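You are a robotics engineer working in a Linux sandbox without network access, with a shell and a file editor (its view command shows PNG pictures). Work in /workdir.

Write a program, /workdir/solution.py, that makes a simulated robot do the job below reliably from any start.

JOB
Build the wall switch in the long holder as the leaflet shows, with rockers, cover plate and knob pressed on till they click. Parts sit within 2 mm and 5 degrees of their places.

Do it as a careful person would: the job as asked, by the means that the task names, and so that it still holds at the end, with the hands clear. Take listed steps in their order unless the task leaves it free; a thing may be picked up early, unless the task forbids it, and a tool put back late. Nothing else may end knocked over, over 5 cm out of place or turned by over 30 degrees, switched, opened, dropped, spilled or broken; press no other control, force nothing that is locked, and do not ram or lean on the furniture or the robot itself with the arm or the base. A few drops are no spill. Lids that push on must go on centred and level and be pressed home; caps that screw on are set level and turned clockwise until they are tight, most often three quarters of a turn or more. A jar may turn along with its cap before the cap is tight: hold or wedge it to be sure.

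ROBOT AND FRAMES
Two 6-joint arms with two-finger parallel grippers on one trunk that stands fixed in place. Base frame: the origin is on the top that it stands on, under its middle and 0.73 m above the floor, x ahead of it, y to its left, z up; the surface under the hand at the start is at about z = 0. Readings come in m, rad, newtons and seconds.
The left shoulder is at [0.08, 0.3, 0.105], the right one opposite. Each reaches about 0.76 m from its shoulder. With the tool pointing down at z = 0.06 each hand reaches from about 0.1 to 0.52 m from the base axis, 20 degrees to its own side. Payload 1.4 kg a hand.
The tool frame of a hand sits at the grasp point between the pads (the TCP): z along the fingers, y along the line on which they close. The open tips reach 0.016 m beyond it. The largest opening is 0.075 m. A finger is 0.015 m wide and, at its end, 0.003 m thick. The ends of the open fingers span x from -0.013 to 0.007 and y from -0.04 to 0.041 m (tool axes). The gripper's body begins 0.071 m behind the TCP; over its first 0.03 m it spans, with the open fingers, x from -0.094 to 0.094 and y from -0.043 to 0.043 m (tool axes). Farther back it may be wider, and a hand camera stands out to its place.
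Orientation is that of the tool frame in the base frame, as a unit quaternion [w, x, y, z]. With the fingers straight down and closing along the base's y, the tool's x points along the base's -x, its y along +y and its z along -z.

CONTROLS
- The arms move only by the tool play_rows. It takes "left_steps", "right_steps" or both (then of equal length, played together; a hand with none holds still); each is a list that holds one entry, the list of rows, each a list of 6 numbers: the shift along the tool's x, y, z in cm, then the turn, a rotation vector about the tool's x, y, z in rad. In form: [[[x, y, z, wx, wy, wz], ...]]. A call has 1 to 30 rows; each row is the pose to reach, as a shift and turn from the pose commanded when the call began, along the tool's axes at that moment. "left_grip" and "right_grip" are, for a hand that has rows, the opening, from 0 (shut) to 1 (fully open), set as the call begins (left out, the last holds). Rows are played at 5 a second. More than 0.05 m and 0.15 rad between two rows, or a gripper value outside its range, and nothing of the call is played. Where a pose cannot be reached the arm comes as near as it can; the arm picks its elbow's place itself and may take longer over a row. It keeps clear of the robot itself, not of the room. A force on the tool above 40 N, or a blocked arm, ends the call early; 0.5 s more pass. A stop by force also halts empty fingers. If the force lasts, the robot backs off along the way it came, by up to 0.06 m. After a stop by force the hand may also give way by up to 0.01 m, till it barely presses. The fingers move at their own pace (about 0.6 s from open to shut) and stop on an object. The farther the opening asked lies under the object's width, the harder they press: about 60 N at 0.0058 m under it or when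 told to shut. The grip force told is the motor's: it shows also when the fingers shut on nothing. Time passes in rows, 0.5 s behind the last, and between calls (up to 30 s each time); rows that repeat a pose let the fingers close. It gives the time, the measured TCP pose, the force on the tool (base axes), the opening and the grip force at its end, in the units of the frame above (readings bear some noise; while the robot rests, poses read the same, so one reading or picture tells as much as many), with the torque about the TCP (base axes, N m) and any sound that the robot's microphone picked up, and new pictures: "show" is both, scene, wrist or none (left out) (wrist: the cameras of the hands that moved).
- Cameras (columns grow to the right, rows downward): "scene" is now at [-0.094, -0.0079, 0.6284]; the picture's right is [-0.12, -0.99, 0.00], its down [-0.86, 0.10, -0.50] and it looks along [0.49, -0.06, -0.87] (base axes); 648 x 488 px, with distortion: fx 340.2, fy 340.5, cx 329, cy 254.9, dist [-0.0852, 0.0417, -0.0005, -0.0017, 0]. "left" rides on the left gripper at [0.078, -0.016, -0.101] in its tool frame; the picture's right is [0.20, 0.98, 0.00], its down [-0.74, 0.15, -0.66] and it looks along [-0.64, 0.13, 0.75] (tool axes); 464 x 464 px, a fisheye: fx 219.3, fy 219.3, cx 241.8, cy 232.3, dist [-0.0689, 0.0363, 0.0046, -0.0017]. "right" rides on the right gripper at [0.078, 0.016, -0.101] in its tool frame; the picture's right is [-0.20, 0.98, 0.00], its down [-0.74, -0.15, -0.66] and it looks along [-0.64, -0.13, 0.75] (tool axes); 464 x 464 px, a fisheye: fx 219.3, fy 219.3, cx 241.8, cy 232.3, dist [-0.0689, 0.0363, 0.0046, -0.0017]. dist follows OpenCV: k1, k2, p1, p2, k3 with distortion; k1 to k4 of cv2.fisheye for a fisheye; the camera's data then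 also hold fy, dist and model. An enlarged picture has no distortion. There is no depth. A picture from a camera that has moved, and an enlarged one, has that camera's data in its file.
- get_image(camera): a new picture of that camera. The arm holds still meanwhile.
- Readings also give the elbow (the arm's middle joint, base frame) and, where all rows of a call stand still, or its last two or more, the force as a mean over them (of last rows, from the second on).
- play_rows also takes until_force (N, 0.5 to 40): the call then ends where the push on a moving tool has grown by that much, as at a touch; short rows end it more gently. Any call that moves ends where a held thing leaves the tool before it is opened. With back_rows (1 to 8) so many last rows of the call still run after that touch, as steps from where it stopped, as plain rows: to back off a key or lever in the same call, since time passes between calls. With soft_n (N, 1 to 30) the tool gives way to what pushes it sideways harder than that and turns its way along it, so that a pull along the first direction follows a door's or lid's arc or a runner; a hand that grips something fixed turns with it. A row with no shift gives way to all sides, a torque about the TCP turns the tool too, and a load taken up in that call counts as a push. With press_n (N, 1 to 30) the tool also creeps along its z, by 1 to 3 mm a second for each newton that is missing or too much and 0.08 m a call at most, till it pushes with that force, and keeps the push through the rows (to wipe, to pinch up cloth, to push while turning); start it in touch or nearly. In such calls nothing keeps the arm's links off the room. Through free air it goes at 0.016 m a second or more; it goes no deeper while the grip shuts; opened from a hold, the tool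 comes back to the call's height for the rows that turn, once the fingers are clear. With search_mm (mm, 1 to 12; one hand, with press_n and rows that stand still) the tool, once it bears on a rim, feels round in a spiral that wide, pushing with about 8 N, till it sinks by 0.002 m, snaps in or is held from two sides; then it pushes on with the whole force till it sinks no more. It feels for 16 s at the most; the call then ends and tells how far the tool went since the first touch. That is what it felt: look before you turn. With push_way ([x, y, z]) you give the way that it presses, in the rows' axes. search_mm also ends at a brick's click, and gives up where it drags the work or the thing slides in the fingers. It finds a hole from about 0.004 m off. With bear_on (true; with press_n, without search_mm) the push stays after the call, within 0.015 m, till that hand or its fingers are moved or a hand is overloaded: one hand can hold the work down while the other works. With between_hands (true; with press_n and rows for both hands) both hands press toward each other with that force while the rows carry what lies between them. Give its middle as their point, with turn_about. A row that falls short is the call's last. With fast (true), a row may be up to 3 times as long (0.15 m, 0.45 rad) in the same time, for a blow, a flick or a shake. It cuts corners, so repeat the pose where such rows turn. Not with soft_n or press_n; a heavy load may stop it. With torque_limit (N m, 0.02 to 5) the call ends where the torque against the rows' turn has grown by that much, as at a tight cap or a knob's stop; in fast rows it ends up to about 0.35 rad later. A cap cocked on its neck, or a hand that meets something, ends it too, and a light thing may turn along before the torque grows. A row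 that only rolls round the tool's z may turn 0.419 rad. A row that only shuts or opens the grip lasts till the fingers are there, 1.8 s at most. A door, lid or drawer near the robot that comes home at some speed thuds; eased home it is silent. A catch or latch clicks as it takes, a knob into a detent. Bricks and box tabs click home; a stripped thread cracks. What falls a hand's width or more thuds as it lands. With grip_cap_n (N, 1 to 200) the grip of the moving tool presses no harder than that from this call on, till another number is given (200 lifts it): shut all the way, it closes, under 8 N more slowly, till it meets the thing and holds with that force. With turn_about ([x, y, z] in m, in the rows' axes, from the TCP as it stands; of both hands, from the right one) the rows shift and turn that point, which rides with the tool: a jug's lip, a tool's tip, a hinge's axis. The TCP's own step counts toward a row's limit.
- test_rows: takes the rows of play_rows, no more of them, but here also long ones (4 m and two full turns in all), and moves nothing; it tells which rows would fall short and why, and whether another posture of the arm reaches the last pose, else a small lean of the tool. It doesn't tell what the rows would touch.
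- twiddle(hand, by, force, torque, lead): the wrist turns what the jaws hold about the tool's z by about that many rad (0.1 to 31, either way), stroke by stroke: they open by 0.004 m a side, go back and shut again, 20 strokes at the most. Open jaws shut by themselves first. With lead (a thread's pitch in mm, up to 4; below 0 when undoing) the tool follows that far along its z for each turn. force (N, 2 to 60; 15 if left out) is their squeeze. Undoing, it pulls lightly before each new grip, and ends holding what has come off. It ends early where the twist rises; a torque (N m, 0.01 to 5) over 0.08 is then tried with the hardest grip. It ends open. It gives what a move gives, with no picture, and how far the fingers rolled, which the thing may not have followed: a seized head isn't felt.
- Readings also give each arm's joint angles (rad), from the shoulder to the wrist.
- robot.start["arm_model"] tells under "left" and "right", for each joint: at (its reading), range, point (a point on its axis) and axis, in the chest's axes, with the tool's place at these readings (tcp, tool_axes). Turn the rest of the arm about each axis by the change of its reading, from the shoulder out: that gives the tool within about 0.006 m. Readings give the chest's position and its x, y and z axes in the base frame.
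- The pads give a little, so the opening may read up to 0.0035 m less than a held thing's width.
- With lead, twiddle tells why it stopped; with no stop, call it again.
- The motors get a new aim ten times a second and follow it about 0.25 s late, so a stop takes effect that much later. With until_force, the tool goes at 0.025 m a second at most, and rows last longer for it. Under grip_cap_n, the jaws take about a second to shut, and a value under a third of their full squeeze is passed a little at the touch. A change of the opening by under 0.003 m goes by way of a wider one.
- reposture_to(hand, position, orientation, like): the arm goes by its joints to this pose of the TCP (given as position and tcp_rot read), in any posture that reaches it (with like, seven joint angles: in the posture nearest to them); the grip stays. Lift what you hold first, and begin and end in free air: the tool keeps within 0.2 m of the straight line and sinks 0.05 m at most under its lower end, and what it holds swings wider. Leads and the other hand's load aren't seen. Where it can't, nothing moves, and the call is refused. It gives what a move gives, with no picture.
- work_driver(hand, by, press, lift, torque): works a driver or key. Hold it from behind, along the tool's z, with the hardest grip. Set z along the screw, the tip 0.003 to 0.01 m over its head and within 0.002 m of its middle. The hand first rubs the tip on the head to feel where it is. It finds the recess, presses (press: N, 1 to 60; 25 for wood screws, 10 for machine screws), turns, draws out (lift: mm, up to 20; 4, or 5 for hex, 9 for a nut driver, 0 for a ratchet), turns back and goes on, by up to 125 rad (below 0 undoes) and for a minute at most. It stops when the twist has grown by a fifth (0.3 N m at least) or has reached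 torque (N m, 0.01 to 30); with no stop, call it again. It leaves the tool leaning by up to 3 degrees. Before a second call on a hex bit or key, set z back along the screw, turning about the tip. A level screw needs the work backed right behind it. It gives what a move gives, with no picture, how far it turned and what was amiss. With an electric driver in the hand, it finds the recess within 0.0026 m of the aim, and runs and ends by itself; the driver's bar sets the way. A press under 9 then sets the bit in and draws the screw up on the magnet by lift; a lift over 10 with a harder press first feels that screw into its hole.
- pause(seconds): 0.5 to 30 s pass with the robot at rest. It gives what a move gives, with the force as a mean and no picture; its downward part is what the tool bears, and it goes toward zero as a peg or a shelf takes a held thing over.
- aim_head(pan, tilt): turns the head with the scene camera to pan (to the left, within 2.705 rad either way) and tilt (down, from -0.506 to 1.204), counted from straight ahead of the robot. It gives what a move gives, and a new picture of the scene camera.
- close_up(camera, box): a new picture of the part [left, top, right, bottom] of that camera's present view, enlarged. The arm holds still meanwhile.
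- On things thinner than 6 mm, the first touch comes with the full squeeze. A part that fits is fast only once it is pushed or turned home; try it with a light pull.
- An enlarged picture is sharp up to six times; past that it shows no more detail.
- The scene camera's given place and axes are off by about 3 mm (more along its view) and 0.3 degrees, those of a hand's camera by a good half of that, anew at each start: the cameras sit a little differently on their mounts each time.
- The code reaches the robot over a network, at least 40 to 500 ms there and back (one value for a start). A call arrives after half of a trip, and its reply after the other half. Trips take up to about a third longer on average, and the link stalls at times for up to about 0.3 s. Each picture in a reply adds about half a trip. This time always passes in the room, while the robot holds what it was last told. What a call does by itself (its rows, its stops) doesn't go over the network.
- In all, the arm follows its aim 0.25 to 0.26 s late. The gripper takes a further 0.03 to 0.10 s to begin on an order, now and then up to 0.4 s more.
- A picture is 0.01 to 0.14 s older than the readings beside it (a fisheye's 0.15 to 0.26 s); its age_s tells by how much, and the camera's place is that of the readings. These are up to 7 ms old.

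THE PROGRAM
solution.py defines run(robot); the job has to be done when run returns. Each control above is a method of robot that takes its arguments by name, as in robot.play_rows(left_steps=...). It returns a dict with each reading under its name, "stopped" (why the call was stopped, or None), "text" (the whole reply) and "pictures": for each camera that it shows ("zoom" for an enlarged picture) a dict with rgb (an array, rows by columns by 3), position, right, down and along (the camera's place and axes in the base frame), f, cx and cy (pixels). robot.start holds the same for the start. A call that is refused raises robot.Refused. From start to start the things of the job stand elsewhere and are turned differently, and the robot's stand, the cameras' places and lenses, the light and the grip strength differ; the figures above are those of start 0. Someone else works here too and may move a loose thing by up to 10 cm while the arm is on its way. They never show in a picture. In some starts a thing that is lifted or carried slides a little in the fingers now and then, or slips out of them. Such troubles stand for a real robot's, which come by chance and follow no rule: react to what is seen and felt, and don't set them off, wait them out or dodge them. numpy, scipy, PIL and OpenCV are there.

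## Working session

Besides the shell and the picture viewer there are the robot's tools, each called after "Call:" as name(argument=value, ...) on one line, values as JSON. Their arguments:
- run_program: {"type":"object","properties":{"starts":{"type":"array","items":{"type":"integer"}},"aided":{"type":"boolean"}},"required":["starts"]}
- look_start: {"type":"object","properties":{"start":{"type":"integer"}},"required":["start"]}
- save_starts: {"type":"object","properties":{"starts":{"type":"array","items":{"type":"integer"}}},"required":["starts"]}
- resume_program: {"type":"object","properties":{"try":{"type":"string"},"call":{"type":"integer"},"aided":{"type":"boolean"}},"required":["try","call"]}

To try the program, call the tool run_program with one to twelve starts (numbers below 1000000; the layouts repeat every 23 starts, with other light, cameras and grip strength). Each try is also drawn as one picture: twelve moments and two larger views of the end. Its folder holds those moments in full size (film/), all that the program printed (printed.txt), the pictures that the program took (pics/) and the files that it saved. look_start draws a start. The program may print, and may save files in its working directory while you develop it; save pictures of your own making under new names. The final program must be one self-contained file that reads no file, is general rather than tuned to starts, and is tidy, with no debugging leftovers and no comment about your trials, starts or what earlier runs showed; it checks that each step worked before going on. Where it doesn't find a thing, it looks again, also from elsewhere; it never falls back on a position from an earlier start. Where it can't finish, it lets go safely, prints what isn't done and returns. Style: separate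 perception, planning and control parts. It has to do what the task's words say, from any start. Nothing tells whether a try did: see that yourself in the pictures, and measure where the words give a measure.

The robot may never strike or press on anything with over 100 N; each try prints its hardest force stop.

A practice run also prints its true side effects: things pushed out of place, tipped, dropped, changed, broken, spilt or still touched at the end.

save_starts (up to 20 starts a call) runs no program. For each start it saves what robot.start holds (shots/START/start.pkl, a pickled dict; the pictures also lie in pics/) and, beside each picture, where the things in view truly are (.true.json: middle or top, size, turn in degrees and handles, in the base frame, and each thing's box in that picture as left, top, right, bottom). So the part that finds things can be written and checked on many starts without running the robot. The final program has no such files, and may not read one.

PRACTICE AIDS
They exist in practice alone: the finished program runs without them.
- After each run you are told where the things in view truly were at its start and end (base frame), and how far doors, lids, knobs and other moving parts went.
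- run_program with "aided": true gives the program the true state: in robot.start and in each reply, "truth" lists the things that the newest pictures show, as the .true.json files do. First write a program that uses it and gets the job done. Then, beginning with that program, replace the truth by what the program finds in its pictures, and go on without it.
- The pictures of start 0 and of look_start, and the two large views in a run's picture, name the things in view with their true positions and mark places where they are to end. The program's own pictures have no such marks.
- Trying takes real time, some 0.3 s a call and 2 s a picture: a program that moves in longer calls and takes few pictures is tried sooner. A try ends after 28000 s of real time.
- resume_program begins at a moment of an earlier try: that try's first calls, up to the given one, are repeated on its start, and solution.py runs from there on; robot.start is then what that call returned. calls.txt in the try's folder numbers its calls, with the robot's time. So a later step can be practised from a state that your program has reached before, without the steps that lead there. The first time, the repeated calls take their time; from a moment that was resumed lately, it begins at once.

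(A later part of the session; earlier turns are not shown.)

```bash
cd /workdir; cat src/60_arm.py src/65_scout.py
```

```text
# ======================================================================================
# Control
# ======================================================================================

class Rig:
    """The robot's latest readings, the clicks that it has heard, and its cameras."""

    def __init__(self, robot):
        self.robot = robot
        self.readings = robot.start
        self.lenses = {name: View(picture) for name, picture in robot.start["pictures"].items()}
        self.clicks = 0

    def call(self, control, **arguments):
        try:
            return getattr(self.robot, control)(**arguments)
        except self.robot.Refused as refusal:
            raise Setback(f"{control} was refused: {refusal}") from refusal

    def act(self, control, **arguments):
        self.readings = self.call(control, **arguments)
        self.clicks += bool(re.search(r"heard:.*(snap|click)", self.readings["text"]))
        return self.readings

    def aim_head(self, point):
        """Turns the scene camera toward a point."""
        x, y, z = point - self.lenses["scene"].pose[:3, 3]
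        reply = self.act("aim_head", pan=float(np.clip(np.arctan2(y, x), -1.5, 1.5)),
                         tilt=float(min(np.arctan2(-z, np.hypot(x, y)), 1.2)))
        self.lenses["scene"] = View(reply["pictures"]["scene"])

    def close_up(self, camera, points):
        """An enlarged picture round points given in the camera's axes."""
        lens = self.lenses[camera]
        pixels = np.clip(lens.pixels(points), 0, (lens.width, lens.height))
        low, high = np.floor(pixels.min(axis=0)), np.ceil(pixels.max(axis=0))
        if (high - low).min() < 16:
            raise Setback(f"the {camera} camera does not look that way")
        return View(self.call("close_up", camera=camera, box=[int(n) for n in (*low, *high)])["pictures"]["zoom"])


class Arm:
    """One arm, moved in true poses: its readings corrected by what its camera has seen."""

    def __init__(self, rig, side):
        self.rig, self.side = rig, side
        start = rig.robot.start
        chest = rigid(np.array(start["chest axes"]).T, start["chest position"])
        self.linkage = Linkage(start["arm_model"][side], chest)
        self.error = ReadingError(self.linkage, self.angles)
        self.mount = inverse(self.read_pose) @ rig.lenses[side].pose
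        self.command = self.read_pose    # what the motors will read once they have followed their aim
        self.command_known = False
        self.calibrated = False
        self.fingers_support = 0.7       # how clearly the fingers were seen when the mount was measured
        self.held = None                 # the kind of part in the fingers
        self.hold = None                 # its pose in the tool's axes

    def reading(self, name):
        return self.rig.readings[f"{self.side}_{name}"]

    @property
    def angles(self):
        return np.array(self.reading("joint angles"))[Linkage.JOINTS]

    @property
    def opening(self):
        return self.reading("grip_width")

    @property
    def read_pose(self):
        w, x, y, z = self.reading("tcp_rot")
        return rigid(Rotation.from_quat([x, y, z, w]).as_matrix(), self.reading("position"))

    @property
    def tool(self):
        return nudged(self.read_pose, self.error.offset(self.angles))

    @property
    def camera(self):
        return self.tool @ self.mount

    @property
    def load(self):
        """The corners of the held part in the tool's axes."""
        return carry(self.hold, self.held.corners) if self.held else ()

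    def limbs(self, angles, radius):
        """Solids round the arm's straight pieces, from the foot to the fingers."""
        tool, joints, _ = self.linkage.forward(angles)
        chain = [*joints[:5], *carry(tool, [(-0.044, 0, -0.06), self.mount[:3, 3], (0, 0, -0.03)])]
        return [limb(start, end, radius) for start, end in zip(chain, chain[1:])]

    def slack(self, tool):
        return self.linkage.slack(self.error.as_read(tool))

    def play(self, poses, opening=None, **options):
        """Plays one row for each of these read poses, in as few calls as the robot allows."""
        if opening is not None:
            options[f"{self.side}_grip"] = float(np.clip(opening / WIDEST, 0, 1))
        while poses:
            offsets = (offset_of(inverse(self.command) @ pose) for pose in poses[:30])
            rows = [(offset * (100, 100, 100, 1, 1, 1)).tolist()
                    for offset in itertools.takewhile(lambda offset: np.linalg.norm(offset[3:]) < 2.9, offsets)]
            reply = self.rig.act("play_rows", **{f"{self.side}_steps": [rows]}, **options)
            self.error.follow(self.angles)
            self.command, poses = poses[len(rows) - 1], poses[len(rows):]
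            short = "out of reach" in reply["text"] and np.linalg.norm((self.command - self.read_pose)[:3, 3]) > 15 * MM
            if reply["stopped"] or short or "leant on" in reply["text"]:
                self.command, self.command_known = self.read_pose, False
                raise Setback(f"the {self.side} arm was stopped: {reply['stopped'] or 'it has no room there'}")

    def run_up(self, goal):
        """A read pose above a read goal from which every joint comes in one way, so that friction acts alike."""
        above = raised(goal, 9 * MM)
        angles = self.linkage.angles_for(above)
        if angles is None:
            return goal
        rates = self.linkage.rates(angles)
        swing = 0.028
        foot_turn = -swing * (rates[:3, 4] @ rates[:3, 0]) / (rates[:3, 0] @ rates[:3, 0])
        return nudged(above, rates @ (foot_turn, 0, 0, 0, swing, 0.03))

    def move(self, *tools, fine=False, **options):
        """Moves through free air by way of true tool poses, and learns how far the arm trails its aim."""
        *stations, goal = [self.linkage.eased(self.error.as_read(tool)) for tool in tools]
        poses = [self.command]
        for station in stations + [self.run_up(goal) if fine else goal]:
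            poses += steps_between(poses[-1], station, 40 * MM, 0.145)
        if fine:
            poses += poses[-1:] + steps_between(poses[-1], goal, 2 * MM, 0.145)
        trust = 0.6 if self.command_known and np.linalg.norm((goal - self.command)[:3, 3]) < 35 * MM else 1.0
        try:
            self.play(poses[1:] + [goal], **options)
        except Setback:
            self.back_off(poses)
            raise
        self.command, self.command_known = nudged(goal, trust * offset_of(inverse(goal) @ self.read_pose)), fine

    def back_off(self, way):
        """Goes back a little along the read poses of a way on which the arm was stopped."""
        here = self.read_pose
        distances = [np.linalg.norm(offset_of(inverse(here) @ pose) * (1, 1, 1, 0.1, 0.1, 0.1)) for pose in way]
        passed = [way[k] for k in range(np.argmin(distances)) if k == 0 or distances[k] > 30 * MM]
        if passed:
            with suppress(Setback):
                self.play(steps_between(here, passed[-1], 10 * MM, 0.1))

    def lift(self, height):
        self.command = self.command if self.command_known else self.read_pose
        self.move(*steps_between(self.tool, raised(self.tool, height), 12 * MM, 1.0))

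    def press(self, force, seconds, **options):
        """Creeps straight down till the hand pushes with a force."""
        down = self.tool[:3, :3].T @ -UP
        self.command_known = False
        self.play([self.command] * int(5 * seconds), press_n=force, push_way=down.tolist(), **options)
        self.command = self.read_pose
        self.error.loosen()

    def grip(self, opening):
        self.play([self.command], opening)

    def screens(self, margin=1.0 * MM):
        """What of the hand stands in its camera's way."""
        return [(solid.moved(inverse(self.mount)), margin) for solid in hand_solids(self.opening)]

    def close_up(self, point, radius):
        """An enlarged picture of a ball round a true point."""
        middle = carry(inverse(self.camera), point)
        view = self.rig.close_up(self.side, middle + radius * np.vstack([np.eye(3)[:2], -np.eye(3)[:2]]))
        view.pose = self.camera
        return view

    def find_fingers(self):
        """Measures where the camera sits relative to the fingertips."""
        view = self.close_up(carry(self.tool, (0, 0, 5 * MM)), 50 * MM)
        sureness = sureness_of(3 * MM, 3 * MM, 0.15 * DEG, 0.15 * DEG)
        fit = seek_shape(view, fingers_shape(self.opening), inverse(self.mount), sureness, 6 * MM)
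        if fit.support > self.fingers_support:
            self.mount, self.fingers_support = inverse(fit.pose), fit.support

    def sight(self, view, shape, pose, spread, screens=(), least=0.7):
        """Finds a resting thing in a picture and corrects the hand's pose by it.

        Returns the thing's pose, moved by its share of the mismatch, or None if it is not there.
        """
        tool_in_thing = inverse(pose) @ self.tool
        before = self.error.spread_at(tool_in_thing) + spread
        expected = inverse(self.camera) @ pose
        shift, yaw = np.sqrt(np.trace(before[:3, :3])), np.sqrt(before[5, 5])
        variants = [(0, 0, z, 0, 0, turn) for z in ((0, -4 * MM, 4 * MM) if before[2, 2] > (3 * MM) ** 2 else (0,))
                    for turn in ((0, -3.5 * DEG, 3.5 * DEG) if yaw > 1.5 * DEG else (0,))]
        fit = seek_shape(view, shape, expected, np.linalg.inv(before), 2 * MM + 2.5 * shift,
                         [*self.screens(), *screens], variants)
        if fit.support < least:
            return None
        surprise = offset_of(inverse(expected) @ fit.pose)
        self.error.correct(tool_in_thing, surprise, before, np.linalg.inv(np.linalg.inv(before) + fit.information))
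        view.pose = self.camera
        return nudged(pose, spread @ np.linalg.solve(before, surprise))

    def holds(self):
        """Whether the fingers still stand as wide as the part that they took."""
        return self.held is not None and abs(self.opening + MM - width_of(self.held, inverse(self.hold))) < 3.5 * MM

    def find_hold(self, view, hiding=()):
        """Measures how the held part sits in the fingers; it may have slid or swung between them."""
        squared = between_pads(self.hold)
        expected = inverse(self.mount) @ squared
        pivot = inverse(squared) @ rigid(shift=(0, 0, TIP - 4 * MM))
        to_part = transfer(pivot)
        firm, loose = (np.linalg.inv(to_part @ np.diag(np.square(spreads)) @ to_part.T) for spreads in (
            (0.2 * MM, 0.3 * MM, 0.3 * MM, 0.5 * DEG, 0.7 * DEG, 0.5 * DEG),
            (1.2 * MM, 0.4 * MM, 2.5 * MM, 0.8 * DEG, 6 * DEG, 0.6 * DEG)))
        screens = self.screens(0.3 * MM) + [(solid.moved(inverse(self.camera)), 0.0) for solid in hiding]
        slop = 0.3 * MM
        best = fit_shape(view, self.held.shape, expected, firm, None, screens, (2.5, 2, 1.5, 1, 1, 1), slop)
        for swings, reach, lead in (((0,), 4 * MM, 0.04), (range(-20, 21, 4), 8 * MM, 0.1),
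                                    (range(-46, 47, 4), 12 * MM, 0.15)):
            variants = [offset_of(pivot @ rigid((0, swing * DEG, 0)) @ inverse(pivot)) for swing in swings]
            fit = seek_shape(view, self.held.shape, expected, loose, reach, screens, variants, slop=slop)
            best = fit if fit.support > best.support + lead else best
            if best.support > 0.8:
                break
        if best.support < 0.62:
            raise Setback(f"the {self.held.name} cannot be made out in the fingers")
        self.hold = self.mount @ best.pose

    def lower_hold(self, drop):
        """Takes in that the held part is so much lower than it looked, and so farther along the line of sight."""
        ray = (self.hold - self.mount)[:3, 3]
        self.hold = rigid(shift=-ray * drop / (self.tool[2, :3] @ ray)) @ self.hold
class Scout:
    """Points the cameras at the bench to find the holder, the leaflet and the loose parts."""

    TILE = 0.23

    def __init__(self, rig, arms):
        self.rig, self.arms = rig, arms

    def scene_view(self, middle, half, height=20 * MM):
        """An enlarged scene picture of a square on the bench; the head turns if it has to."""
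        corners = box_corners((-half, -half, 0), (half, half, height)) + (*middle[:2], 0)
        lens = self.rig.lenses["scene"]
        inner = 0.3 * corners + 0.7 * corners.mean(axis=0)
        if not lens.shows(lens.pixels(carry(inverse(lens.pose), inner))).all():
            self.rig.aim_head(corners.mean(axis=0))
        return self.rig.close_up("scene", carry(inverse(self.rig.lenses["scene"].pose), corners))

    def screens(self, view):
        return [(solid.moved(inverse(view.pose)), 0.0) for arm in self.arms for solid in arm.limbs(arm.angles, 0.04)]

    def find_large(self, overview, kind):
        """The best sighting of a large thing: guessed from an overview and confirmed close up."""
        found = []
        for guess in find_parts(overview, [kind], (0.25, 0), 0.6, least=0.4)[:4]:
            middle, half = guess.pose[:2, 3], kind.radius + 20 * MM
            view = self.scene_view(middle, half)
            found += find_parts(view, [kind], middle, half, self.screens(view))
            if any(part.support > 0.8 for part in found):
                break
        return max(found, key=lambda part: part.support, default=None)

    def find_holder(self):
        """The holder's pose, with its label toward the robot."""
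        for aside in (0, 0.25, -0.25):
            self.rig.aim_head(np.array([0.26, aside, 0]))
            holder = self.find_large(self.rig.lenses["scene"], HOLDER)
            if holder:
                return holder.pose @ flat(yaw=np.pi * (holder.pose[0, 1] < 0))
        raise Setback("the holder was not found")

    def find_leaflet(self, holder):
        """The pose of the leaflet, which stands somewhere behind the holder."""
        behind = holder @ flat(0.02, 0.18)
        middle = carry(behind, (0, 0.07, 0.1))
        sureness = sureness_of(0.1, 1 * MM, 0.2 * DEG, 0.3)
        variants = [(0, y, 0, 0, 0, yaw * DEG) for y in (-0.04, 0, 0.04) for yaw in np.arange(-12, 12.1, 1.5)]
        for half in (0.28, 0.36):
            view = self.scene_view(middle, half, 0.22)
            screens = self.screens(view)
            rough = seek_shape(view, LEAFLET, inverse(view.pose) @ behind, sureness, 0.12, screens, variants, tries=8)
            columns = [seek_shape(view, LEAFLET, rough.pose @ flat(0.134 * column), sureness, 0.015, screens)
                       for column in (-1, 0, 1)]
            fit = max(columns, key=lambda fit: fit.support * fit.share)
            if fit.support > 0.5:
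                return grounded(view, fit.pose)
            self.rig.aim_head(middle)
        raise Setback("the leaflet was not found")

    def scan_from_head(self, bench):
        """Lists the loose parts that the scene camera shows."""
        kinds = list(dict.fromkeys(seat.kind for seat in bench.empty))
        self.rig.aim_head(carry(bench.holder, (0, -0.06, 0)))
        overview = self.rig.lenses["scene"]
        found = [part for kind in kinds if kind.large and (part := self.find_large(overview, kind))]
        for step in itertools.product(np.arange(-2, 3), np.arange(-2.5, 3)):
            middle = carry(bench.holder, (0, -0.03, 0))[:2] + self.TILE * np.array(step)
            if bench.covers(middle, 0.3 * self.TILE):
                half = self.TILE / 2 + 25 * MM
                found += find_parts(self.scene_view(middle, half), [k for k in kinds if not k.large], middle, half)
        bench.note(found)

    def suspects(self, bench, kind, point, ring, tries):
        """What may be a fallen part in one ring of squares round a point, the likeliest first."""
        half, found = 50 * MM + kind.radius, []
        for step in itertools.product(range(-ring, ring + 1), repeat=2):
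            middle = np.array([*(point[:2] + 0.1 * np.array(step)), 20 * MM])
            if max(1, *np.abs(step)) == ring and bench.covers(middle, 0.07):
                view = self.scene_view(middle, half, 40 * MM)
                found.append(find_tumbled(view, kind, middle, half, bench, self.screens(view), tries, least=22))
        return distinct(filter(None, found), merit_of)

    @staticmethod
    def examine(bench, arm, kind, point):
        """How a part near a point lies, as a hand's camera shows it; None if it shows none."""
        half = kind.radius + 30 * MM
        view, eye = arm.close_up(point, half), arm.camera[:3, 3]
        points = [eye + (point - eye) * (eye[2] - height) / (eye[2] - point[2]) for height in (10 * MM, 35 * MM)]
        found = [find_tumbled(view, kind, point, half, bench, arm.screens(), 300, least=35) for point in points]
        return max(filter(None, found), key=merit_of, default=None)

    @staticmethod
    def scan_from_hand(bench, arm, kinds, steps=((0, 0),)):
        """Looks for parts in squares round the spot under a hand's camera; whether one more was found."""
        known = len(bench.loose)
        for ahead, aside in steps:
            middle = carry(arm.tool, (0.05 + 0.1 * ahead, 0.11 * aside, 0)) * (1, 1, 0)
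            view = arm.close_up(middle, 0.14)
            bench.note(find_parts(view, kinds, middle, 0.15, arm.screens()))
            if len(bench.loose) > known:
                return True
        return False
```

```bash
cd /workdir; cat src/70_fitter.py
```

```text
class Builder:
    """Carries out the leaflet's steps and checks each of them."""

    ATTEMPTS = 20
    AROUND = ((0, 0), (0, 1), (0, -1), (-1, 1), (-1, -1), (1, 0))
    HUNT = [(1, 150), (2, 150), (1, 1000), *((ring, 100) for ring in range(3, 9))]    # ring, guesses for each square
    FIXED = spread_of(0.01 * MM, 0.01 * MM, 0.01 * DEG, 0.01 * DEG)
    LEVEL = spread_of(2.5 * MM, 0.2 * MM, 0.05 * DEG, 2 * DEG)
    PERCHED = spread_of(3 * MM, 3 * MM, 2 * DEG, 2 * DEG)

    def __init__(self, robot):
        self.rig = Rig(robot)
        self.arms = [Arm(self.rig, side) for side in HANDS]
        self.scout = Scout(self.rig, self.arms)
        self.bench = self.planner = None
        self.resting = set()
        self.upset = set()    # the kinds of which a part may have tipped over

    # Finding things ---------------------------------------------------------------------

    def survey(self):
        for arm in self.arms:
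            arm.move(Planner.drawn_in(arm, raised_to(arm.tool, 0.15), 0.26))
            arm.find_fingers()
        holder = self.scout.find_holder()
        self.bench = Bench(holder, self.scout.find_leaflet(holder))
        self.planner = Planner(self.bench, self.arms)
        self.search()

    def search(self):
        """Looks for the loose parts: from the head, and from the hands for those that it misses."""
        for arm in self.arms:
            self.rest(arm)
        self.scout.scan_from_head(self.bench)
        for bearings, arm in itertools.product(((70, 30), (-10, -50, -90)), self.arms):
            for lookout in self.planner.lookouts(arm, bearings, 0.27) if self.bench.missing else ():
                if self.bench.missing and self.bench.covers(lookout[:3, 3], 0.08):
                    self.wake(arm)
                    self.travel(arm, lookout, opening=WIDEST)
                    self.scout.scan_from_hand(self.bench, arm, self.bench.missing, self.AROUND)

    def look_around(self, arm, kind, point):
        """Looks for an upright part round a point; whether one more was found."""
        self.travel(arm, self.planner.facing(arm, point), opening=WIDEST)
        return self.scout.scan_from_hand(self.bench, arm, [kind], self.AROUND)

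    def hunt(self, kind, point):
        """Looks for a fallen part in ever wider rings: the head finds it and a hand sees how it lies."""
        self.upset.add(kind)
        for ring, tries in self.HUNT:
            for arm in self.arms:
                self.rest(arm)
            suspects = self.scout.suspects(self.bench, kind, point, ring, tries)
            if any(self.visit(kind, suspect.middle) for suspect in suspects[:2]):
                return

    def visit(self, kind, point):
        """Looks for a fallen part at a point with one hand, or else the other; whether it is there."""
        for arm in sorted(self.arms, key=lambda arm: abs(np.linalg.norm(point - arm.linkage.foot) - 0.25)):
            with suppress(Setback):
                self.wake(arm)
                self.travel(arm, self.planner.facing(arm, point), opening=WIDEST)
                if part := self.examine(arm, kind, point):
                    self.bench.loose.append(part)
                    return True
        return False

    def examine(self, arm, kind, point):
        """How a fallen part lies; near the holder, the hand first takes its bearings from that."""
        if apart(self.bench.holder, rigid(shift=point)) < HOLDER.radius + 20 * MM:
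            with suppress(Setback):
                self.sight_assembly(arm, arm.close_up(self.bench.holder[:3, 3], 0.11), self.bench.holder)
        return self.scout.examine(self.bench, arm, kind, point)

    def locate(self, arm, part):
        """Finds a loose part under the hand again."""
        doubt = np.sqrt(np.trace(arm.error.spread_at(inverse(part.pose) @ arm.tool)[:2, :2]))
        view = arm.close_up(part.middle, part.kind.radius + 16 * MM + 2 * doubt)
        screens = [(solid.moved(inverse(arm.camera)), -2 * MM * part.perched) for solid in self.bench.assembly]
        pose = arm.sight(view, part.kind.shape, part.pose, self.PERCHED if part.perched else self.LEVEL, screens)
        if pose is None:
            self.bench.loose.remove(part)
            if part.kind.upright in self.upset:
                self.hunt(part.kind.upright, part.middle)
            else:
                self.look_around(arm, part.kind, part.middle)
            raise Setback(f"the {part.kind.name} is not where it was seen")
        part.pose = pose

    def reconsider(self, arm, part):
        """Checks from this side how a part lies that may have tipped over."""
        self.bench.loose.remove(part)
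        seen = self.examine(arm, part.kind.upright, part.middle) or part
        turn = inverse(part.pose @ part.kind.upright_axes) @ seen.pose @ seen.kind.upright_axes
        alike = min(turn[2, 2], 1 if part.kind.upright.round else abs(turn[1, 1])) > np.cos(12 * DEG)
        self.bench.loose.append(part if alike else seen)
        if not alike:
            raise Setback(f"the {part.kind.name} lies otherwise than it seemed")

    def sight_assembly(self, arm, view, origin, hiding=()):
        """Corrects a hand's pose by the holder and the parts in it."""
        group = Group((seat.kind.shape, inverse(origin) @ seat.pose, 1.0) for seat in self.bench.filled)
        screens = [(solid.moved(inverse(arm.camera)), 0.7 * MM) for solid in hiding]
        if arm.sight(view, group, origin, self.FIXED, screens, least=0.55) is None:
            raise Setback("the holder cannot be made out from the hand")

    def refine(self, arm, view, seat, hiding=()):
        """Measures where in its play a fitted part sits."""
        others = [solid for other in self.bench.filled[self.bench.filled.index(seat) + 1:]
                  for solid in other.kind.solids(other.pose)]
        screens = arm.screens() + [(solid.moved(inverse(view.pose)), 0.4 * MM) for solid in [*hiding, *others]]
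        sureness = sureness_of(0.4 * MM, 0.01 * MM, 0.01 * DEG, 0.4 * MM / seat.kind.radius)
        to_camera = inverse(view.pose)
        fit = fit_shape(view, seat.kind.shape, to_camera @ seat.place, sureness, to_camera @ seat.pose, screens,
                        blurs=(2, 1.5, 1, 1))
        if fit.support > 0.6 and fit.share > 0.35:
            shift = view.pose @ fit.pose @ inverse(seat.pose)
            for other in self.bench.filled:
                if seat in other.stack:
                    other.pose = shift @ other.pose

    def watch(self, leg, seat, refine=False):
        """How far the held part is from its place, as six numbers in the seat's axes."""
        arm = leg.arm
        self.check_hold(arm)
        view = arm.close_up((arm.tool @ arm.hold)[:3, 3], max(52 * MM, seat.kind.radius + 20 * MM))
        arm.find_hold(view, self.bench.assembly)
        self.sight_assembly(arm, view, seat.place, seat.kind.solids(arm.tool @ arm.hold))
        for lower in seat.base.stack[1:] if refine else ():
            self.refine(arm, view, lower, seat.kind.solids(arm.tool @ arm.hold))
        return offset_of(inverse(seat.place) @ arm.tool @ arm.hold @ inverse(leg.turn))

    # Moving -----------------------------------------------------------------------------

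    def travel(self, arm, goal, **options):
        routes = (self.planner.route(arm, goal, margins) for margins in Planner.MARGINS)
        route = next(filter(None, routes), None)
        if route is None:
            raise Setback(f"the {arm.side} arm has no clear way")
        self.resting.discard(arm)
        arm.move(*route, **options)

    def rest(self, arm):
        if arm not in self.resting:
            self.travel(arm, self.planner.rest_poses[arm])
            self.resting.add(arm)

    def wake(self, arm):
        """Clears the other arm away; the first time, measures this arm's error on the holder."""
        for other in self.arms:
            if other is not arm:
                self.rest(other)
        if not arm.calibrated:
            self.travel(arm, self.planner.facing(arm, self.bench.holder[:3, 3]), opening=WIDEST)
            arm.calibrated = True
            if arm.fingers_support < 0.88:
                arm.find_fingers()
            self.sight_assembly(arm, arm.close_up(self.bench.holder[:3, 3], 0.13), self.bench.holder)

    # Handling ---------------------------------------------------------------------------

    @staticmethod
    def check_hold(arm):
        if not arm.holds():
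            raise Setback(f"the {arm.held.name} is not in the fingers")

    def fetch(self, leg):
        """Picks a loose part up."""
        arm, part = leg.arm, leg.part
        self.wake(arm)
        hover = part.kind.size[2] - part.kind.tips_mm * MM + 20 * MM
        try:
            self.travel(arm, self.planner.aloft(arm, part.pose @ leg.grasp), opening=leg.opening, fine=True)
            if part.kind.upright in self.upset:
                self.reconsider(arm, part)
            self.locate(arm, part)
            arm.move(*steps_between(arm.tool, raised(part.pose @ leg.grasp, hover), 12 * MM, 1.0), fine=True)
            self.locate(arm, part)
            self.grab(leg)
        except Setback:
            part.failed_grasps.append((arm.side, leg.grasp))
            raise
        self.bench.loose.remove(part)
        arm.lift(24 * MM)
        self.check_hold(arm)

    def grab(self, leg):
        """Lowers the open fingers round a part and shuts them."""
        arm, part = leg.arm, leg.part
        for patience in (1, 1, 1.3, 1.7, 2.2):
            arm.move(part.pose @ leg.grasp, fine=True)
            self.locate(arm, part)
            miss = offset_of(inverse(part.pose) @ arm.tool @ inverse(leg.grasp))
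            if (np.abs(miss) < patience * np.array([2 * MM, 2 * MM, 1 * MM, 1.5 * DEG, 3 * DEG, 2.5 * DEG])).all():
                break
        else:
            raise Setback(f"the fingers did not get round the {part.kind.name}")
        arm.grip(0)
        arm.held, arm.hold = part.kind, between_pads(inverse(arm.tool) @ part.pose)

    def bring(self, arm, pose):
        """Carries the held part high over a pose, and sees how it sits in the fingers before it comes down."""
        self.travel(arm, self.planner.aloft(arm, pose @ inverse(arm.hold)))
        self.check_hold(arm)
        with suppress(Setback):
            arm.find_hold(arm.close_up((arm.tool @ arm.hold)[:3, 3], max(52 * MM, arm.held.radius + 25 * MM)))

    def over_seat(self, leg, seat, height, aside=(0, 0)):
        """The tool pose that has the held part at a height over its place."""
        grasp = leg.turn @ inverse(leg.arm.hold)
        slid = np.abs(offset_of(leg.grasp @ leg.arm.hold))
        if slid[2] > 4.5 * MM or slid[4] > 12 * DEG or leg.arm.slack(raised(seat.place @ grasp, height)) < 0:
            raise Setback(f"the {seat.kind.name} has shifted too far in the fingers")
        return seat.place @ flat(*aside, height) @ grasp

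    def line_up(self, leg, seat, aside):
        """Brings the held part to rest just above what guides it."""
        height = (seat.kind.entry_mm + 3) * MM
        turn = min(1.5 * DEG, 0.45 * MM / seat.kind.radius)
        for patience in (1, 1.2, 1.5, 1.8, 2.2, 2.6, 3.5):
            leg.arm.move(self.over_seat(leg, seat, height, aside), fine=True)
            miss = self.watch(leg, seat) - (*aside, height, 0, 0, 0)
            if (np.abs(miss) < patience * np.array([0.6 * MM, 0.6 * MM, 2 * MM, DEG, DEG, turn])).all():
                return
        raise Setback(f"the {seat.kind.name} could not be lined up")

    def push_home(self, leg, seat, clicks):
        """Lowers the lined-up part, and presses harder only once it is nearly home; whether it went in."""
        arm, kind = leg.arm, seat.kind
        for force, seconds, near in ((4, 1.6 + kind.entry_mm / 9, 1.8 * MM), (10, 1.6, 3 * MM), (20, 2, 3.4 * MM)):
            arm.press(force, seconds)
            if kind.clicks and self.rig.clicks > clicks:
                return True
            miss = self.watch(leg, seat)
            height = miss[2] + np.abs(miss[3:5]) @ kind.size[1::-1] / 2
            if not kind.clicks and height < near:
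                return True
            if height > min(kind.entry_mm - 1, 7) * MM:
                over_rim = miss[2] - kind.entry_mm * MM
                if not kind.clicks and not kind.large and 0.8 * MM < over_rim < 4 * MM:
                    arm.lower_hold(0.7 * over_rim)
                return False
        return kind.clicks and height < 0.8 * MM

    def insert(self, leg, seat):
        """Takes the held part to its seat and fits it."""
        arm, hover, clicks = leg.arm, (seat.kind.entry_mm + 22) * MM, self.rig.clicks
        self.bring(arm, raised(seat.place, hover) @ leg.turn)
        arm.move(self.over_seat(leg, seat, hover), fine=True)
        for aside in np.array([(0, 0), (0, 0), (-0.8, 0), (0.8, 0), (0, 0.7), (0, -0.7)]) * MM:
            self.watch(leg, seat, refine=True)
            self.line_up(leg, seat, aside)
            if self.push_home(leg, seat, clicks):
                return
            arm.lift(12 * MM + (raised(seat.place, seat.kind.entry_mm * MM) - arm.tool @ arm.hold)[2, 3])
        raise Setback(f"the {seat.kind.name} did not go in")

    @staticmethod
    def let_go(arm):
        arm.held = arm.hold = None
        arm.grip(min(WIDEST, arm.opening + 12 * MM))
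        arm.lift(30 * MM)

    def inspect(self, arm, seat):
        """How far from its place a hand's camera shows a seat's part, as six numbers."""
        view = arm.close_up(seat.place[:3, 3], max(60 * MM, seat.kind.radius + 20 * MM))
        self.sight_assembly(arm, view, seat.place, seat.kind.solids(seat.place))
        screens = arm.screens() + [(solid.moved(inverse(view.pose)), 0.0) for solid in self.bench.assembly]
        fit = seek_shape(view, seat.kind.shape, inverse(view.pose) @ seat.place,
                         sureness_of(0.5 * MM, 3 * MM, 3 * DEG, 1.5 * DEG), 6 * MM, screens, slop=0.3 * MM)
        if fit.support < 0.6:
            raise Setback(f"no {seat.kind.name} is seen in its place")
        return offset_of(inverse(seat.place) @ view.pose @ fit.pose)

    def check_seat(self, arm, seat):
        """Looks at a seat from a few heights; how far from its place its part sits, or None if none is seen."""
        misses = []
        for _ in range(3):
            with suppress(Setback):
                misses.append(self.inspect(arm, seat))
                if is_home(misses[-1]):
                    break
            arm.lift(15 * MM)
        return misses[-1] if misses else None

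    def confirm(self, arm, seat):
        """Checks, with the hand clear, that a part has stayed where it was pressed; a click holds it there."""
        miss = self.check_seat(arm, seat)
        if miss is not None and is_home(miss):
            seat.pose = seat.place @ flat(*np.clip(miss[:2], -0.4 * MM, 0.4 * MM))
        elif miss is not None and not seat.kind.clicks:
            self.bench.loose.append(Sighting(seat.kind, nudged(seat.place, miss), 1.0))
            raise Setback(f"the {seat.kind.name} sits askew")
        elif miss is None and self.look_around(arm, seat.kind, seat.place[:3, 3]):
            raise Setback(f"the {seat.kind.name} has come out again")
        else:
            seat.pose = seat.place

    def set_down(self, arm, place):
        """Stands the held part on the bench."""
        kind = arm.held
        self.bring(arm, place)
        arm.move(raised(place, 20 * MM) @ inverse(arm.hold))
        arm.move(raised(place, 6 * MM) @ inverse(arm.hold))
        arm.press(4, 2.4)
        pose = arm.tool @ arm.hold
        self.bench.note([Sighting(kind, flat(*pose[:2, 3], 0, yaw_of(pose)), 1.0)])
        self.let_go(arm)

    def recover(self):
        """After a setback: stands a part that is still held on the bench, or looks for one that has slipped out."""
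        for arm in self.arms:
            if arm.holds():
                with suppress(Setback):
                    arm.lift(20 * MM)
                self.set_down(arm, self.planner.parking_for(arm))
            elif arm.held:
                kind, point = arm.held.upright, arm.tool[:3, 3]
                self.let_go(arm)
                self.hunt(kind, point)

    # The job ----------------------------------------------------------------------------

    def choose(self, seat):
        """The next leg toward filling a seat; where there is none, it looks for the parts again."""
        for _ in range(2):
            if leg := self.planner.next_leg(seat):
                return leg
            self.search()
            if seat.kind in self.bench.missing:
                self.hunt(seat.kind, seat.place[:3, 3])
        return self.planner.next_leg(seat)

    def advance(self, leg, seat):
        """Does one errand toward filling a seat."""
        self.fetch(leg)
        arm = leg.arm
        if leg.spot is not None:
            self.set_down(arm, leg.spot)
        elif arm.held.righted:
            arm.held, arm.hold = arm.held.righted, arm.hold @ arm.held.righted_axes
            self.set_down(arm, self.planner.parking_for(arm))
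        else:
            self.insert(leg, seat)
            self.let_go(arm)
            self.confirm(arm, seat)

    def fill(self, seat):
        for _ in range(self.ATTEMPTS):
            try:
                self.recover()
                if not (leg := self.choose(seat)):
                    break
                self.advance(leg, seat)
            except (Setback, ValueError, cv2.error) as setback:
                print(f"{seat.kind.name}: {setback}")
            if seat.pose is not None:
                return
        raise Setback(f"the {seat.kind.name} could not be fitted")

    def build(self):
        self.survey()
        for seat in self.bench.empty:
            self.fill(seat)

    def finish(self):
        """Leaves the hands empty and clear of the work."""
        for _ in range(3):
            with suppress(Setback):
                self.recover()
        for arm in self.arms if self.planner else ():
            with suppress(Setback):
                if arm.holds():
                    arm.press(3, 5)
                    self.let_go(arm)
                self.rest(arm)


def run(robot):
    builder = Builder(robot)
    try:
        builder.build()
    except Setback as setback:
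        print(f"Stopped: {setback}.")
    finally:
        builder.finish()
    left = builder.bench.empty if builder.bench else leaflet_steps(None)[1:]
    print("Not fitted: " + ", ".join(seat.kind.name for seat in left) if left else "The wall switch is built.")
```

```bash
cd /workdir; cat src/30_view.py src/45_estimate.py
```

```text
# ======================================================================================
# Perception
# ======================================================================================

class View:
    """One picture with its lens and the camera's pose."""

    def __init__(self, picture):
        self.rgb = np.ascontiguousarray(picture["rgb"])
        self.height, self.width = self.rgb.shape[:2]
        left, _, right = np.linalg.svd(np.array([picture[k] for k in ("right", "down", "along")], float).T)
        self.pose = rigid(left @ right, picture["position"])
        self.focal = np.array([picture["f"], picture.get("fy", picture["f"])], float)
        self.centre = np.array([picture["cx"], picture["cy"]], float)
        self.model = picture.get("model")
        self.dist = picture.get("dist")
        self.tone = cv2.GaussianBlur(self.rgb.astype(np.float32), (0, 0), 0.7)

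    def pixels(self, points):
        """Where points given in the camera's axes show."""
        points = np.asarray(points, float)
        side, depth = points[..., :2], points[..., 2:]
        if self.model == "fisheye":
            angle = np.arctan2(np.linalg.norm(side, axis=-1, keepdims=True), depth)
            bend = sum(k * np.minimum(angle, 1.5) ** (2 * n + 2) for n, k in enumerate(self.dist))
            plane = unit(side) * angle * (1 + bend)
        else:
            plane = side / np.maximum(depth, 1e-3)
            if self.dist is not None:
                k1, k2, p1, p2, k3 = self.dist
                x, y = plane[..., :1], plane[..., 1:]
                r2 = np.minimum(x * x + y * y, 4.0)
                plane = plane * (1 + k1 * r2 + k2 * r2 ** 2 + k3 * r2 ** 3) + np.concatenate(
                    [2 * p1 * x * y + p2 * (r2 + 2 * x * x), p1 * (r2 + 2 * y * y) + 2 * p2 * x * y], -1)
        return plane * self.focal + self.centre

    def shows(self, pixels, border=2.0):
        """Which of these pixel positions lie in the picture."""
        size = np.array([self.width - 1, self.height - 1])
        inside = ((pixels >= border) & (pixels <= size - border)).all(axis=-1)
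        if self.model == "fisheye":
            inside &= np.linalg.norm(pixels - self.centre, axis=-1) < self.width / 2 - border
        return inside

    @staticmethod
    def lookup(image, pixels):
        """The image's values at a two-dimensional array of pixel positions."""
        return cv2.remap(image, pixels.astype(np.float32), None, cv2.INTER_LINEAR,
                         borderMode=cv2.BORDER_REPLICATE)

    def edges_across(self, pixels, normals, reach):
        """Offsets and strengths of the edges met along each normal within a reach in pixels."""
        steps = np.arange(-reach - 2, reach + 3)
        line = pixels[:, None] + steps[None, :, None] * normals[:, None]
        aside = 1.5 * (normals[:, ::-1] * (1, -1))[:, None]
        before, on, after = (self.lookup(self.tone, line + k * aside) for k in (-1, 0, 1))
        profile = (before + on + after) / 3
        slope = np.linalg.norm(profile[:, 2:] - profile[:, :-2], axis=2) / 2
        level = profile[:, 2:-2] + 30
        contrast = np.linalg.norm((profile[:, 3:-1] - profile[:, 1:-3]) / level, axis=2) / 2
        askew = np.linalg.norm((after - before)[:, 2:-2] / level, axis=2) / 3
        low, mid, high = slope[:, :-2], slope[:, 1:-1], slope[:, 2:]
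        peak = (mid > low) & (mid >= high) & self.shows(line[:, 2:-2], 1.0)
        offsets = steps[2:-2] + 0.5 * (high - low) / np.maximum(2 * mid - low - high, 1e-6) * peak
        return offsets, np.maximum(contrast - 1.2 * askew - 0.006, 0) * peak


@dataclass
class Trace:
    """The samples of a shape that a view shows."""
    index: np.ndarray
    places: np.ndarray
    weights: np.ndarray
    pixels: np.ndarray
    normals: np.ndarray
    share: float


@dataclass
class Fit:
    """A shape's pose in the camera's axes, how sure it is, and how well the picture bears it out."""
    pose: np.ndarray
    information: np.ndarray
    support: float
    share: float


def trace(view, shape, pose, screens=()):
    """Projects a shape at a pose in the camera's axes; screens are (solid, margin) in those axes."""
    places, directions, weights = shape.seen_from(inverse(pose)[:3, 3])
    index = np.flatnonzero(weights > 0)
    points = carry(pose, places[index])
    pixels = view.pixels(points)
    keep = view.shows(pixels) & (points[:, 2] > 0.01)
    for solid, margin in screens:
        keep &= ~solid.hides(np.zeros(3), points, margin)
    index, points, pixels = index[keep], points[keep], pixels[keep]
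    along = unit(view.pixels(points + 0.2 * MM * directions[index] @ pose[:3, :3].T) - pixels)
    return Trace(index, places[index], weights[index], pixels, along[:, ::-1] * (1, -1),
                 weights[index].sum() / max(weights.sum(), 1e-9))


def sensitivity(view, pose, traced):
    """How each sample moves along its normal, in pixels, with the six offsets of the pose."""
    points = carry(pose, traced.places)
    step = 0.01 * MM
    pull = np.stack([((view.pixels(points + step * axis) - traced.pixels) * traced.normals).sum(1) / step
                     for axis in pose[:3, :3].T], axis=1)
    return np.hstack([pull, np.cross(traced.places, pull)])


def match_edges(view, traced, blur):
    """For each sample the offset to the edge that it most likely belongs to, and the belief in it."""
    offsets, strengths = view.edges_across(traced.pixels, traced.normals, int(2.5 * blur + 1.5))
    likeness = strengths * np.exp(-0.5 * (offsets / blur) ** 2)
    total = likeness.sum(1)
    return (likeness * offsets).sum(1) / (total + 1e-9), total / (total + 0.012)


def fit_shape(view, shape, expected, sureness, start=None, screens=(), blurs=(4, 3, 2, 1.5, 1.2, 1, 1, 1), slop=0.0):
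    """Fits a shape's edges to a picture, given an expected pose and that pose's information matrix.

    The slop is how much larger or smaller the thing may look without being any nearer or farther.
    """
    pose = expected if start is None else start
    information = np.zeros((6, 6))
    for blur in blurs:
        traced = trace(view, shape, pose, screens)
        if len(traced.index) < 8:
            return Fit(pose, np.zeros((6, 6)), 0.0, 0.0)
        misses, belief = match_edges(view, traced, blur)
        rates = sensitivity(view, pose, traced)
        weights = traced.weights * belief / (2.0 * blur) ** 2
        spokes = traced.places - traced.places.mean(axis=0)
        swell = slop * (rates[:, :3] * spokes).sum(1) / np.linalg.norm(spokes, axis=1).mean()
        weighted = weights[:, None] * (rates - np.outer(swell, (weights * swell) @ rates) / (1 + weights @ swell ** 2))
        information = weighted.T @ rates
        drift = offset_of(inverse(expected) @ pose)
        pose = nudged(pose, np.linalg.solve(information + sureness, weighted.T @ misses - sureness @ drift))
    return Fit(pose, information, *support_of(view, shape, pose, screens))


def edge_hits(view, traced, pose):
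    """For each sample, from 0 to 1, how clearly the picture has an edge right there."""
    offsets, strengths = view.edges_across(traced.pixels, traced.normals, 3)
    slack = np.clip(0.3 * MM * view.focal[0] / np.linalg.norm(carry(pose, traced.places), axis=1), 1.0, 2.5)
    return np.minimum((strengths * (np.abs(offsets) < slack[:, None])).max(axis=1) / 0.012, 1.0)


def support_of(view, shape, pose, screens=()):
    """The share of the shape's shown edges that the picture has too, and the share that is shown."""
    traced = trace(view, shape, pose, screens)
    if len(traced.index) < 8:
        return 0.0, 0.0
    return float(np.average(edge_hits(view, traced, pose), weights=traced.weights)), traced.share


def sureness_of(shift, height, tilt, yaw):
    """The information matrix of a pose with these spreads."""
    return np.diag(1.0 / np.array([shift, shift, height, tilt, tilt, yaw]) ** 2)


def edge_field(tone, spread=1.0):
    """Edge directions as complex numbers of doubled angle, near 1 in size on a clear edge."""
    gx = cv2.Sobel(tone, cv2.CV_32F, 1, 0, scale=1 / 8) / (tone + 30)
    gy = cv2.Sobel(tone, cv2.CV_32F, 0, 1, scale=1 / 8) / (tone + 30)
    xx, yy, xy = (gx * gx).sum(2), (gy * gy).sum(2), (gx * gy).sum(2)
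    energy = xx + yy
    level = 0.5 * energy + 0.5 * cv2.dilate(energy, np.ones((3, 3), np.uint8)) + 0.03 ** 2
    return (cv2.GaussianBlur((xx - yy) / level, (0, 0), spread)
            + 1j * cv2.GaussianBlur(2 * xy / level, (0, 0), spread)).astype(np.complex64)


class Matcher:
    """Slides edge templates over an edge field."""

    def __init__(self, edges, margin):
        self.size = tuple(fft.next_fast_len(n + margin) for n in edges.shape)
        self.spectrum = fft.fft2(edges, self.size)

    def scores(self, pixels, normals, weights):
        """The template's score for each shift, as rows by columns; negative shifts wrap round."""
        template = np.zeros(self.size, np.complex64)
        columns, rows = np.rint(pixels).astype(int).T
        np.add.at(template, (rows % self.size[0], columns % self.size[1]),
                  weights / weights.sum() * (normals[:, 0] + 1j * normals[:, 1]) ** 2)
        return fft.ifft2(self.spectrum * np.conj(fft.fft2(template))).real


def peaks_of(scores, count, radius, least):
    """(score, row, column) of the best local maxima."""
    scores = np.ascontiguousarray(scores, np.float32)
    tops = (scores >= cv2.dilate(scores, np.ones((2 * radius + 1,) * 2, np.uint8))) & (scores > least)
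    return sorted(((scores[r, c], r, c) for r, c in zip(*np.nonzero(tops))), reverse=True)[:count]


def seek_shape(view, shape, expected, sureness, reach, screens=(), variants=((0,) * 6,), tries=3, slop=0.0):
    """Fits a shape that may lie up to a reach aside from where it is expected."""
    distance = np.linalg.norm(expected[:3, 3])
    scale = view.focal[0] / distance
    shrink = int(np.clip(round(0.7 * MM * scale), 1, 4))
    span = int(reach * scale / shrink) + 1
    tone = cv2.resize(view.tone, None, fx=1 / shrink, fy=1 / shrink, interpolation=cv2.INTER_AREA)
    matcher = Matcher(edge_field(tone), 2 * span)
    shifts = np.arange(-span, span + 1)
    guesses = []
    for variant in variants:
        pose = nudged(expected, variant)
        traced = trace(view, shape, pose, screens)
        if len(traced.index) < 8:
            continue
        scores = matcher.scores((traced.pixels + 0.5) / shrink - 0.5, traced.normals, traced.weights)
        middle = carry(pose, np.average(traced.places, axis=0, weights=traced.weights))
        rates = np.stack([view.pixels(middle + MM * axis) - view.pixels(middle) for axis in np.eye(3)], 1) / MM
        for score, row, column in peaks_of(scores[np.ix_(shifts, shifts)], 2, 2, 0.02):
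            move = np.linalg.pinv(rates) @ (shrink * shifts[[column, row]])
            guesses.append((score, rigid(shift=move) @ pose))
    guesses.sort(key=lambda guess: -guess[0])
    blurs = (1.8 * shrink, 1.5 * shrink, 1.2 * shrink, max(shrink, 1.2), max(0.7 * shrink, 1.2), 1.2, 1, 1, 1)
    fits = [fit_shape(view, shape, expected, sureness, start, screens, blurs, slop)
            for start in [pose for _, pose in guesses[:tries]] + [expected]]
    return max(fits, key=lambda fit: fit.support * min(1.0, fit.share / max(fits[-1].share, 1e-3) + 0.2))
def transfer(pose):
    """The matrix that restates six small offsets, given in a pose's axes, in the axes it is given in."""
    turn = pose[:3, :3]
    return np.block([[turn, np.cross(pose[:3, 3], turn.T).T], [np.zeros((3, 3)), turn]])


def spread_of(shift, height, tilt, yaw):
    """The covariance of a pose with these spreads."""
    return np.diag(np.array([shift, shift, height, tilt, tilt, yaw]) ** 2)


class ReadingError:
    """A Kalman filter for how far a hand truly lies from where its motors read it.

    Each joint has a lasting offset, one that changes with the posture and one that changes
    with every move; a last shift stands for the scene camera's own error.
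    """

    SPREADS = np.concatenate([[0.02, 0.02, 0.03, 0.05, 0.05, 0.05], [0.005, 0.006, 0.008, 0.012, 0.012, 0.012],
                              [0.001, 0.001, 0.001, 0.003, 0.003, 0.004], [0.003, 0.003, 0.002]])
    TRAVELS = np.repeat([np.inf, 1.5, 0.02, np.inf], [6, 6, 6, 3])

    def __init__(self, linkage, angles):
        self.linkage, self.angles = linkage, angles
        self.state = np.zeros(len(self.SPREADS))
        self.covariance = np.diag(self.SPREADS ** 2)
        shift = self.effect(angles)[:3]
        gain = self.covariance @ shift.T @ np.linalg.inv(shift @ self.covariance @ shift.T + np.eye(3) * 0.007 ** 2)
        self.covariance -= gain @ shift @ self.covariance

    def effect(self, angles):
        rates = self.linkage.rates(angles)
        tool = self.linkage.forward(angles)[0]
        return np.hstack([rates, rates, rates, np.vstack([tool[:3, :3].T, np.zeros((3, 3))])])

    def offset(self, angles):
        """The true tool pose's offset from the read one."""
        return self.effect(angles) @ (self.state * self.fading(angles))

    def as_read(self, tool):
        """What the motors will read when the tool truly has this pose."""
        angles = self.linkage.angles_for(nudged(tool, -self.offset(self.angles)))
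        return tool @ inverse(nudged(np.eye(4), self.offset(self.angles if angles is None else angles)))

    def fading(self, angles):
        return np.exp(-np.linalg.norm(angles - self.angles) / self.TRAVELS)

    def follow(self, angles):
        fading = self.fading(angles) * np.exp(-0.003 / self.TRAVELS)
        self.state *= fading
        self.covariance = self.covariance * np.outer(fading, fading) + np.diag(self.SPREADS ** 2 * (1 - fading ** 2))
        self.angles = angles

    def loosen(self):
        """Allows for the give of the joints under a push."""
        self.covariance += np.diag((4 * self.SPREADS * (self.TRAVELS < 0.1)) ** 2)

    def spread_at(self, tool_in_thing):
        """How unsure the hand's pose makes a thing's seen pose, in the thing's axes."""
        effect = transfer(tool_in_thing) @ self.effect(self.angles)
        return effect @ self.covariance @ effect.T

    def correct(self, tool_in_thing, surprise, before, after):
        """Takes in that a thing was seen off by a surprise, whose spread fell from before to after."""
        gain = self.covariance @ (transfer(tool_in_thing) @ self.effect(self.angles)).T @ np.linalg.inv(before)
        self.state -= gain @ surprise
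        self.covariance -= gain @ (before - after) @ gain.T
```

```bash
cd /workdir; ls runs/023_start62 runs/023_start62/film; cat runs/023_start62/printed.txt | tail -20; for s in 58 59 60 61 63 64 65 66 67 68 71; do echo "== $s"; cat runs/023_start$s/printed.txt | tail -8; done
```

```text
runs/023_start62:
calls.log
calls.txt
dbg
film
film.png
log.txt
pics
printed.txt
rec.pkl
solution.py
state

runs/023_start62/film:
00_0s.png
01_16s.png
02_36s.png
03_64s.png
04_82s.png
05_103s.png
06_136s.png
07_169s.png
08_204s.png
09_253s.png
10_302s.png
11_337s.png
switch frame: the switch frame is not where it was seen
switch body: the switch body is not where it was seen
Stopped: the switch body could not be fitted.
Not fitted: switch body, dimmer module, contact slider, contact slider, contact slider, red rocker, white rocker, white rocker, cover plate, dimmer knob
== 58
The wall switch is built.
== 59
dimmer knob: the holder cannot be made out from the hand
dimmer knob: the holder cannot be made out from the hand
The wall switch is built.
== 60
switch body: the switch body cannot be made out in the fingers
The wall switch is built.
== 61
switch frame: the left arm was stopped: stopped in row 14 (left hand): the held thing left the tool; the commanded pose is now the measured one
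switch frame: the left arm was stopped: stopped in row 18 (left hand): the held thing left the tool; the commanded pose is now the measured one
switch body: the switch body is not where it was seen
dimmer knob: the dimmer knob did not go in
dimmer knob: the dimmer knob did not go in
The wall switch is built.
== 63
switch body: the switch body is not where it was seen
The wall switch is built.
== 64
dimmer module: the dimmer module is not where it was seen
The wall switch is built.
== 65
The wall switch is built.
== 66
switch frame: the switch frame is not where it was seen
The wall switch is built.
== 67
The wall switch is built.
== 68
contact slider: the contact slider did not go in
The wall switch is built.
== 71
switch frame: the switch frame is not in the fingers
dimmer knob: the dimmer knob has shifted too far in the fingers
The wall switch is built.
```

View /workdir/runs/023_start62/film.png

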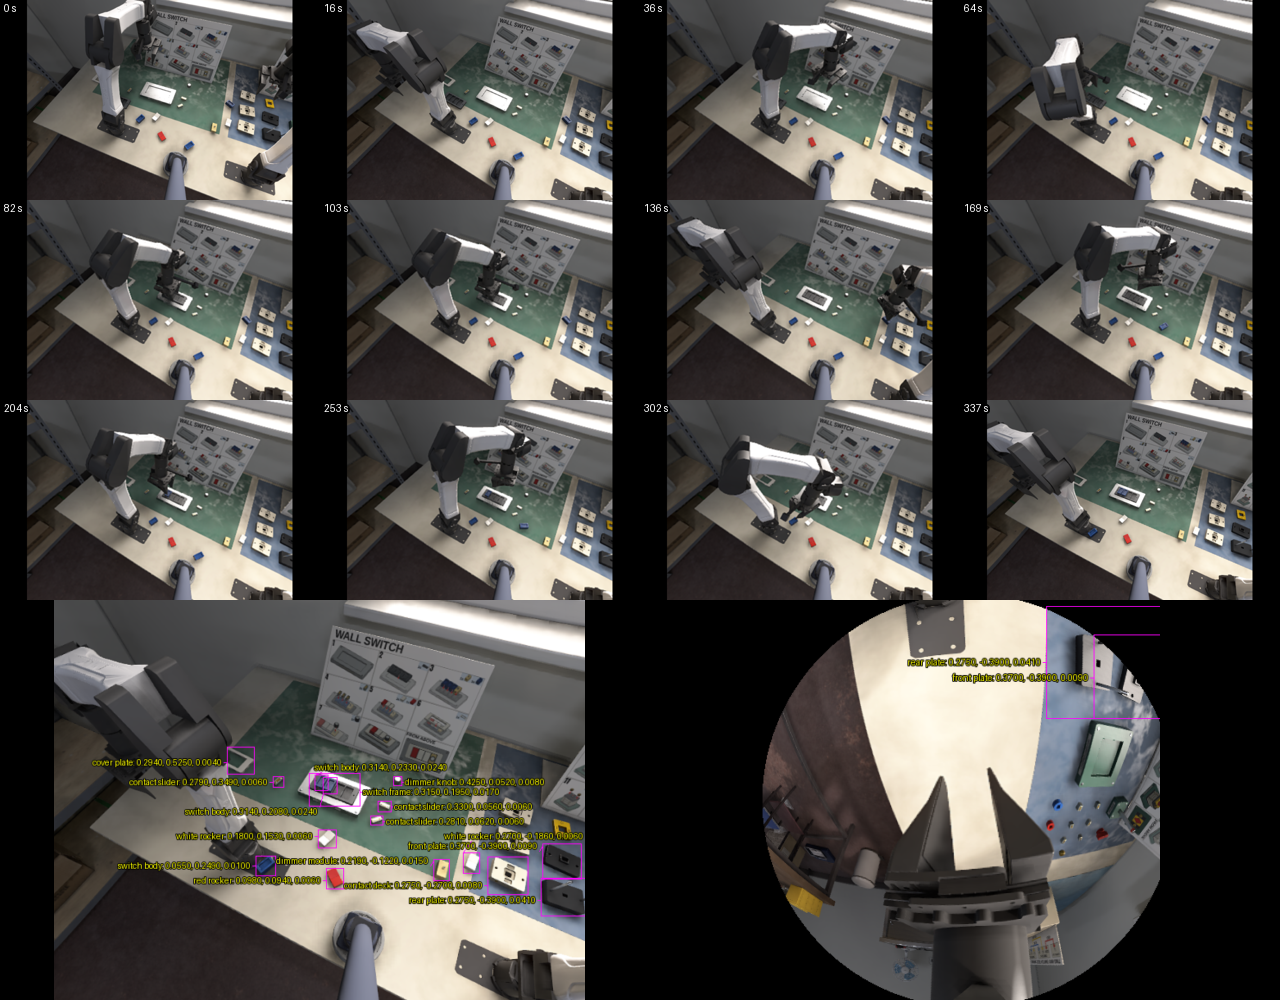

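```bash
cd /workdir; wc -l runs/023_start62/log.txt; grep -n -i -E "setback|not where|leg|note" runs/023_start62/log.txt | cut -c1-220 | head -50; ls runs/023_start62/dbg | wc -l; ls runs/023_start62/state
```

```text
153 runs/023_start62/log.txt
41:41 49.0 LEG left frame 193,380 0.96 turn 180 lean -0 cant 0 open 70 cost 0.0 0.1s
43:45 59.1 !! SETBACK in locate : the switch frame is not where it was seen [0.68]
44:45 59.1 LEG left frame 198,361 0.92 turn 180 lean -0 cant 0 open 70 cost 0.0 0.1s
66:82 105.9 LEG right body 380,-184 0.96 turn 90 lean -0 cant 0 open 38 cost 3.5 RELAY [240.   0.  60.] 9.7s
75:102 155.9 LEG left body 240,2 1.00 turn 0 lean -0 cant 0 open 56 cost 0.0 0.2s
87:124 204.1 LEG right body 96,-35 0.90 turn 90 lean -12 cant 0 open 38 cost 5.0 RELAY [240.   0.  30.] 7.0s
94:140 239.8 LEG left body 239,0 1.00 turn 0 lean -0 cant 0 open 56 cost 0.0 0.2s
107:164 291.4 LEG left body 141,221 0.97 turn 93 lean -12 cant 13 open 38 cost 7.5 RELAY [240.   0. 150.] 3.9s
110:170 307.5 !! SETBACK in locate : the switch body is not where it was seen [0.01]
111:170 307.5 LEG None 0.8s
131:188 314.7 LEG None 0.8s
151:205 327.2 LEG None 0.8s
152:205 327.2 !! SETBACK in fill : the switch body could not be fitted []
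116
102.pkl
124.pkl
140.pkl
164.pkl
170.pkl
205.pkl
41.pkl
45.pkl
82.pkl
```

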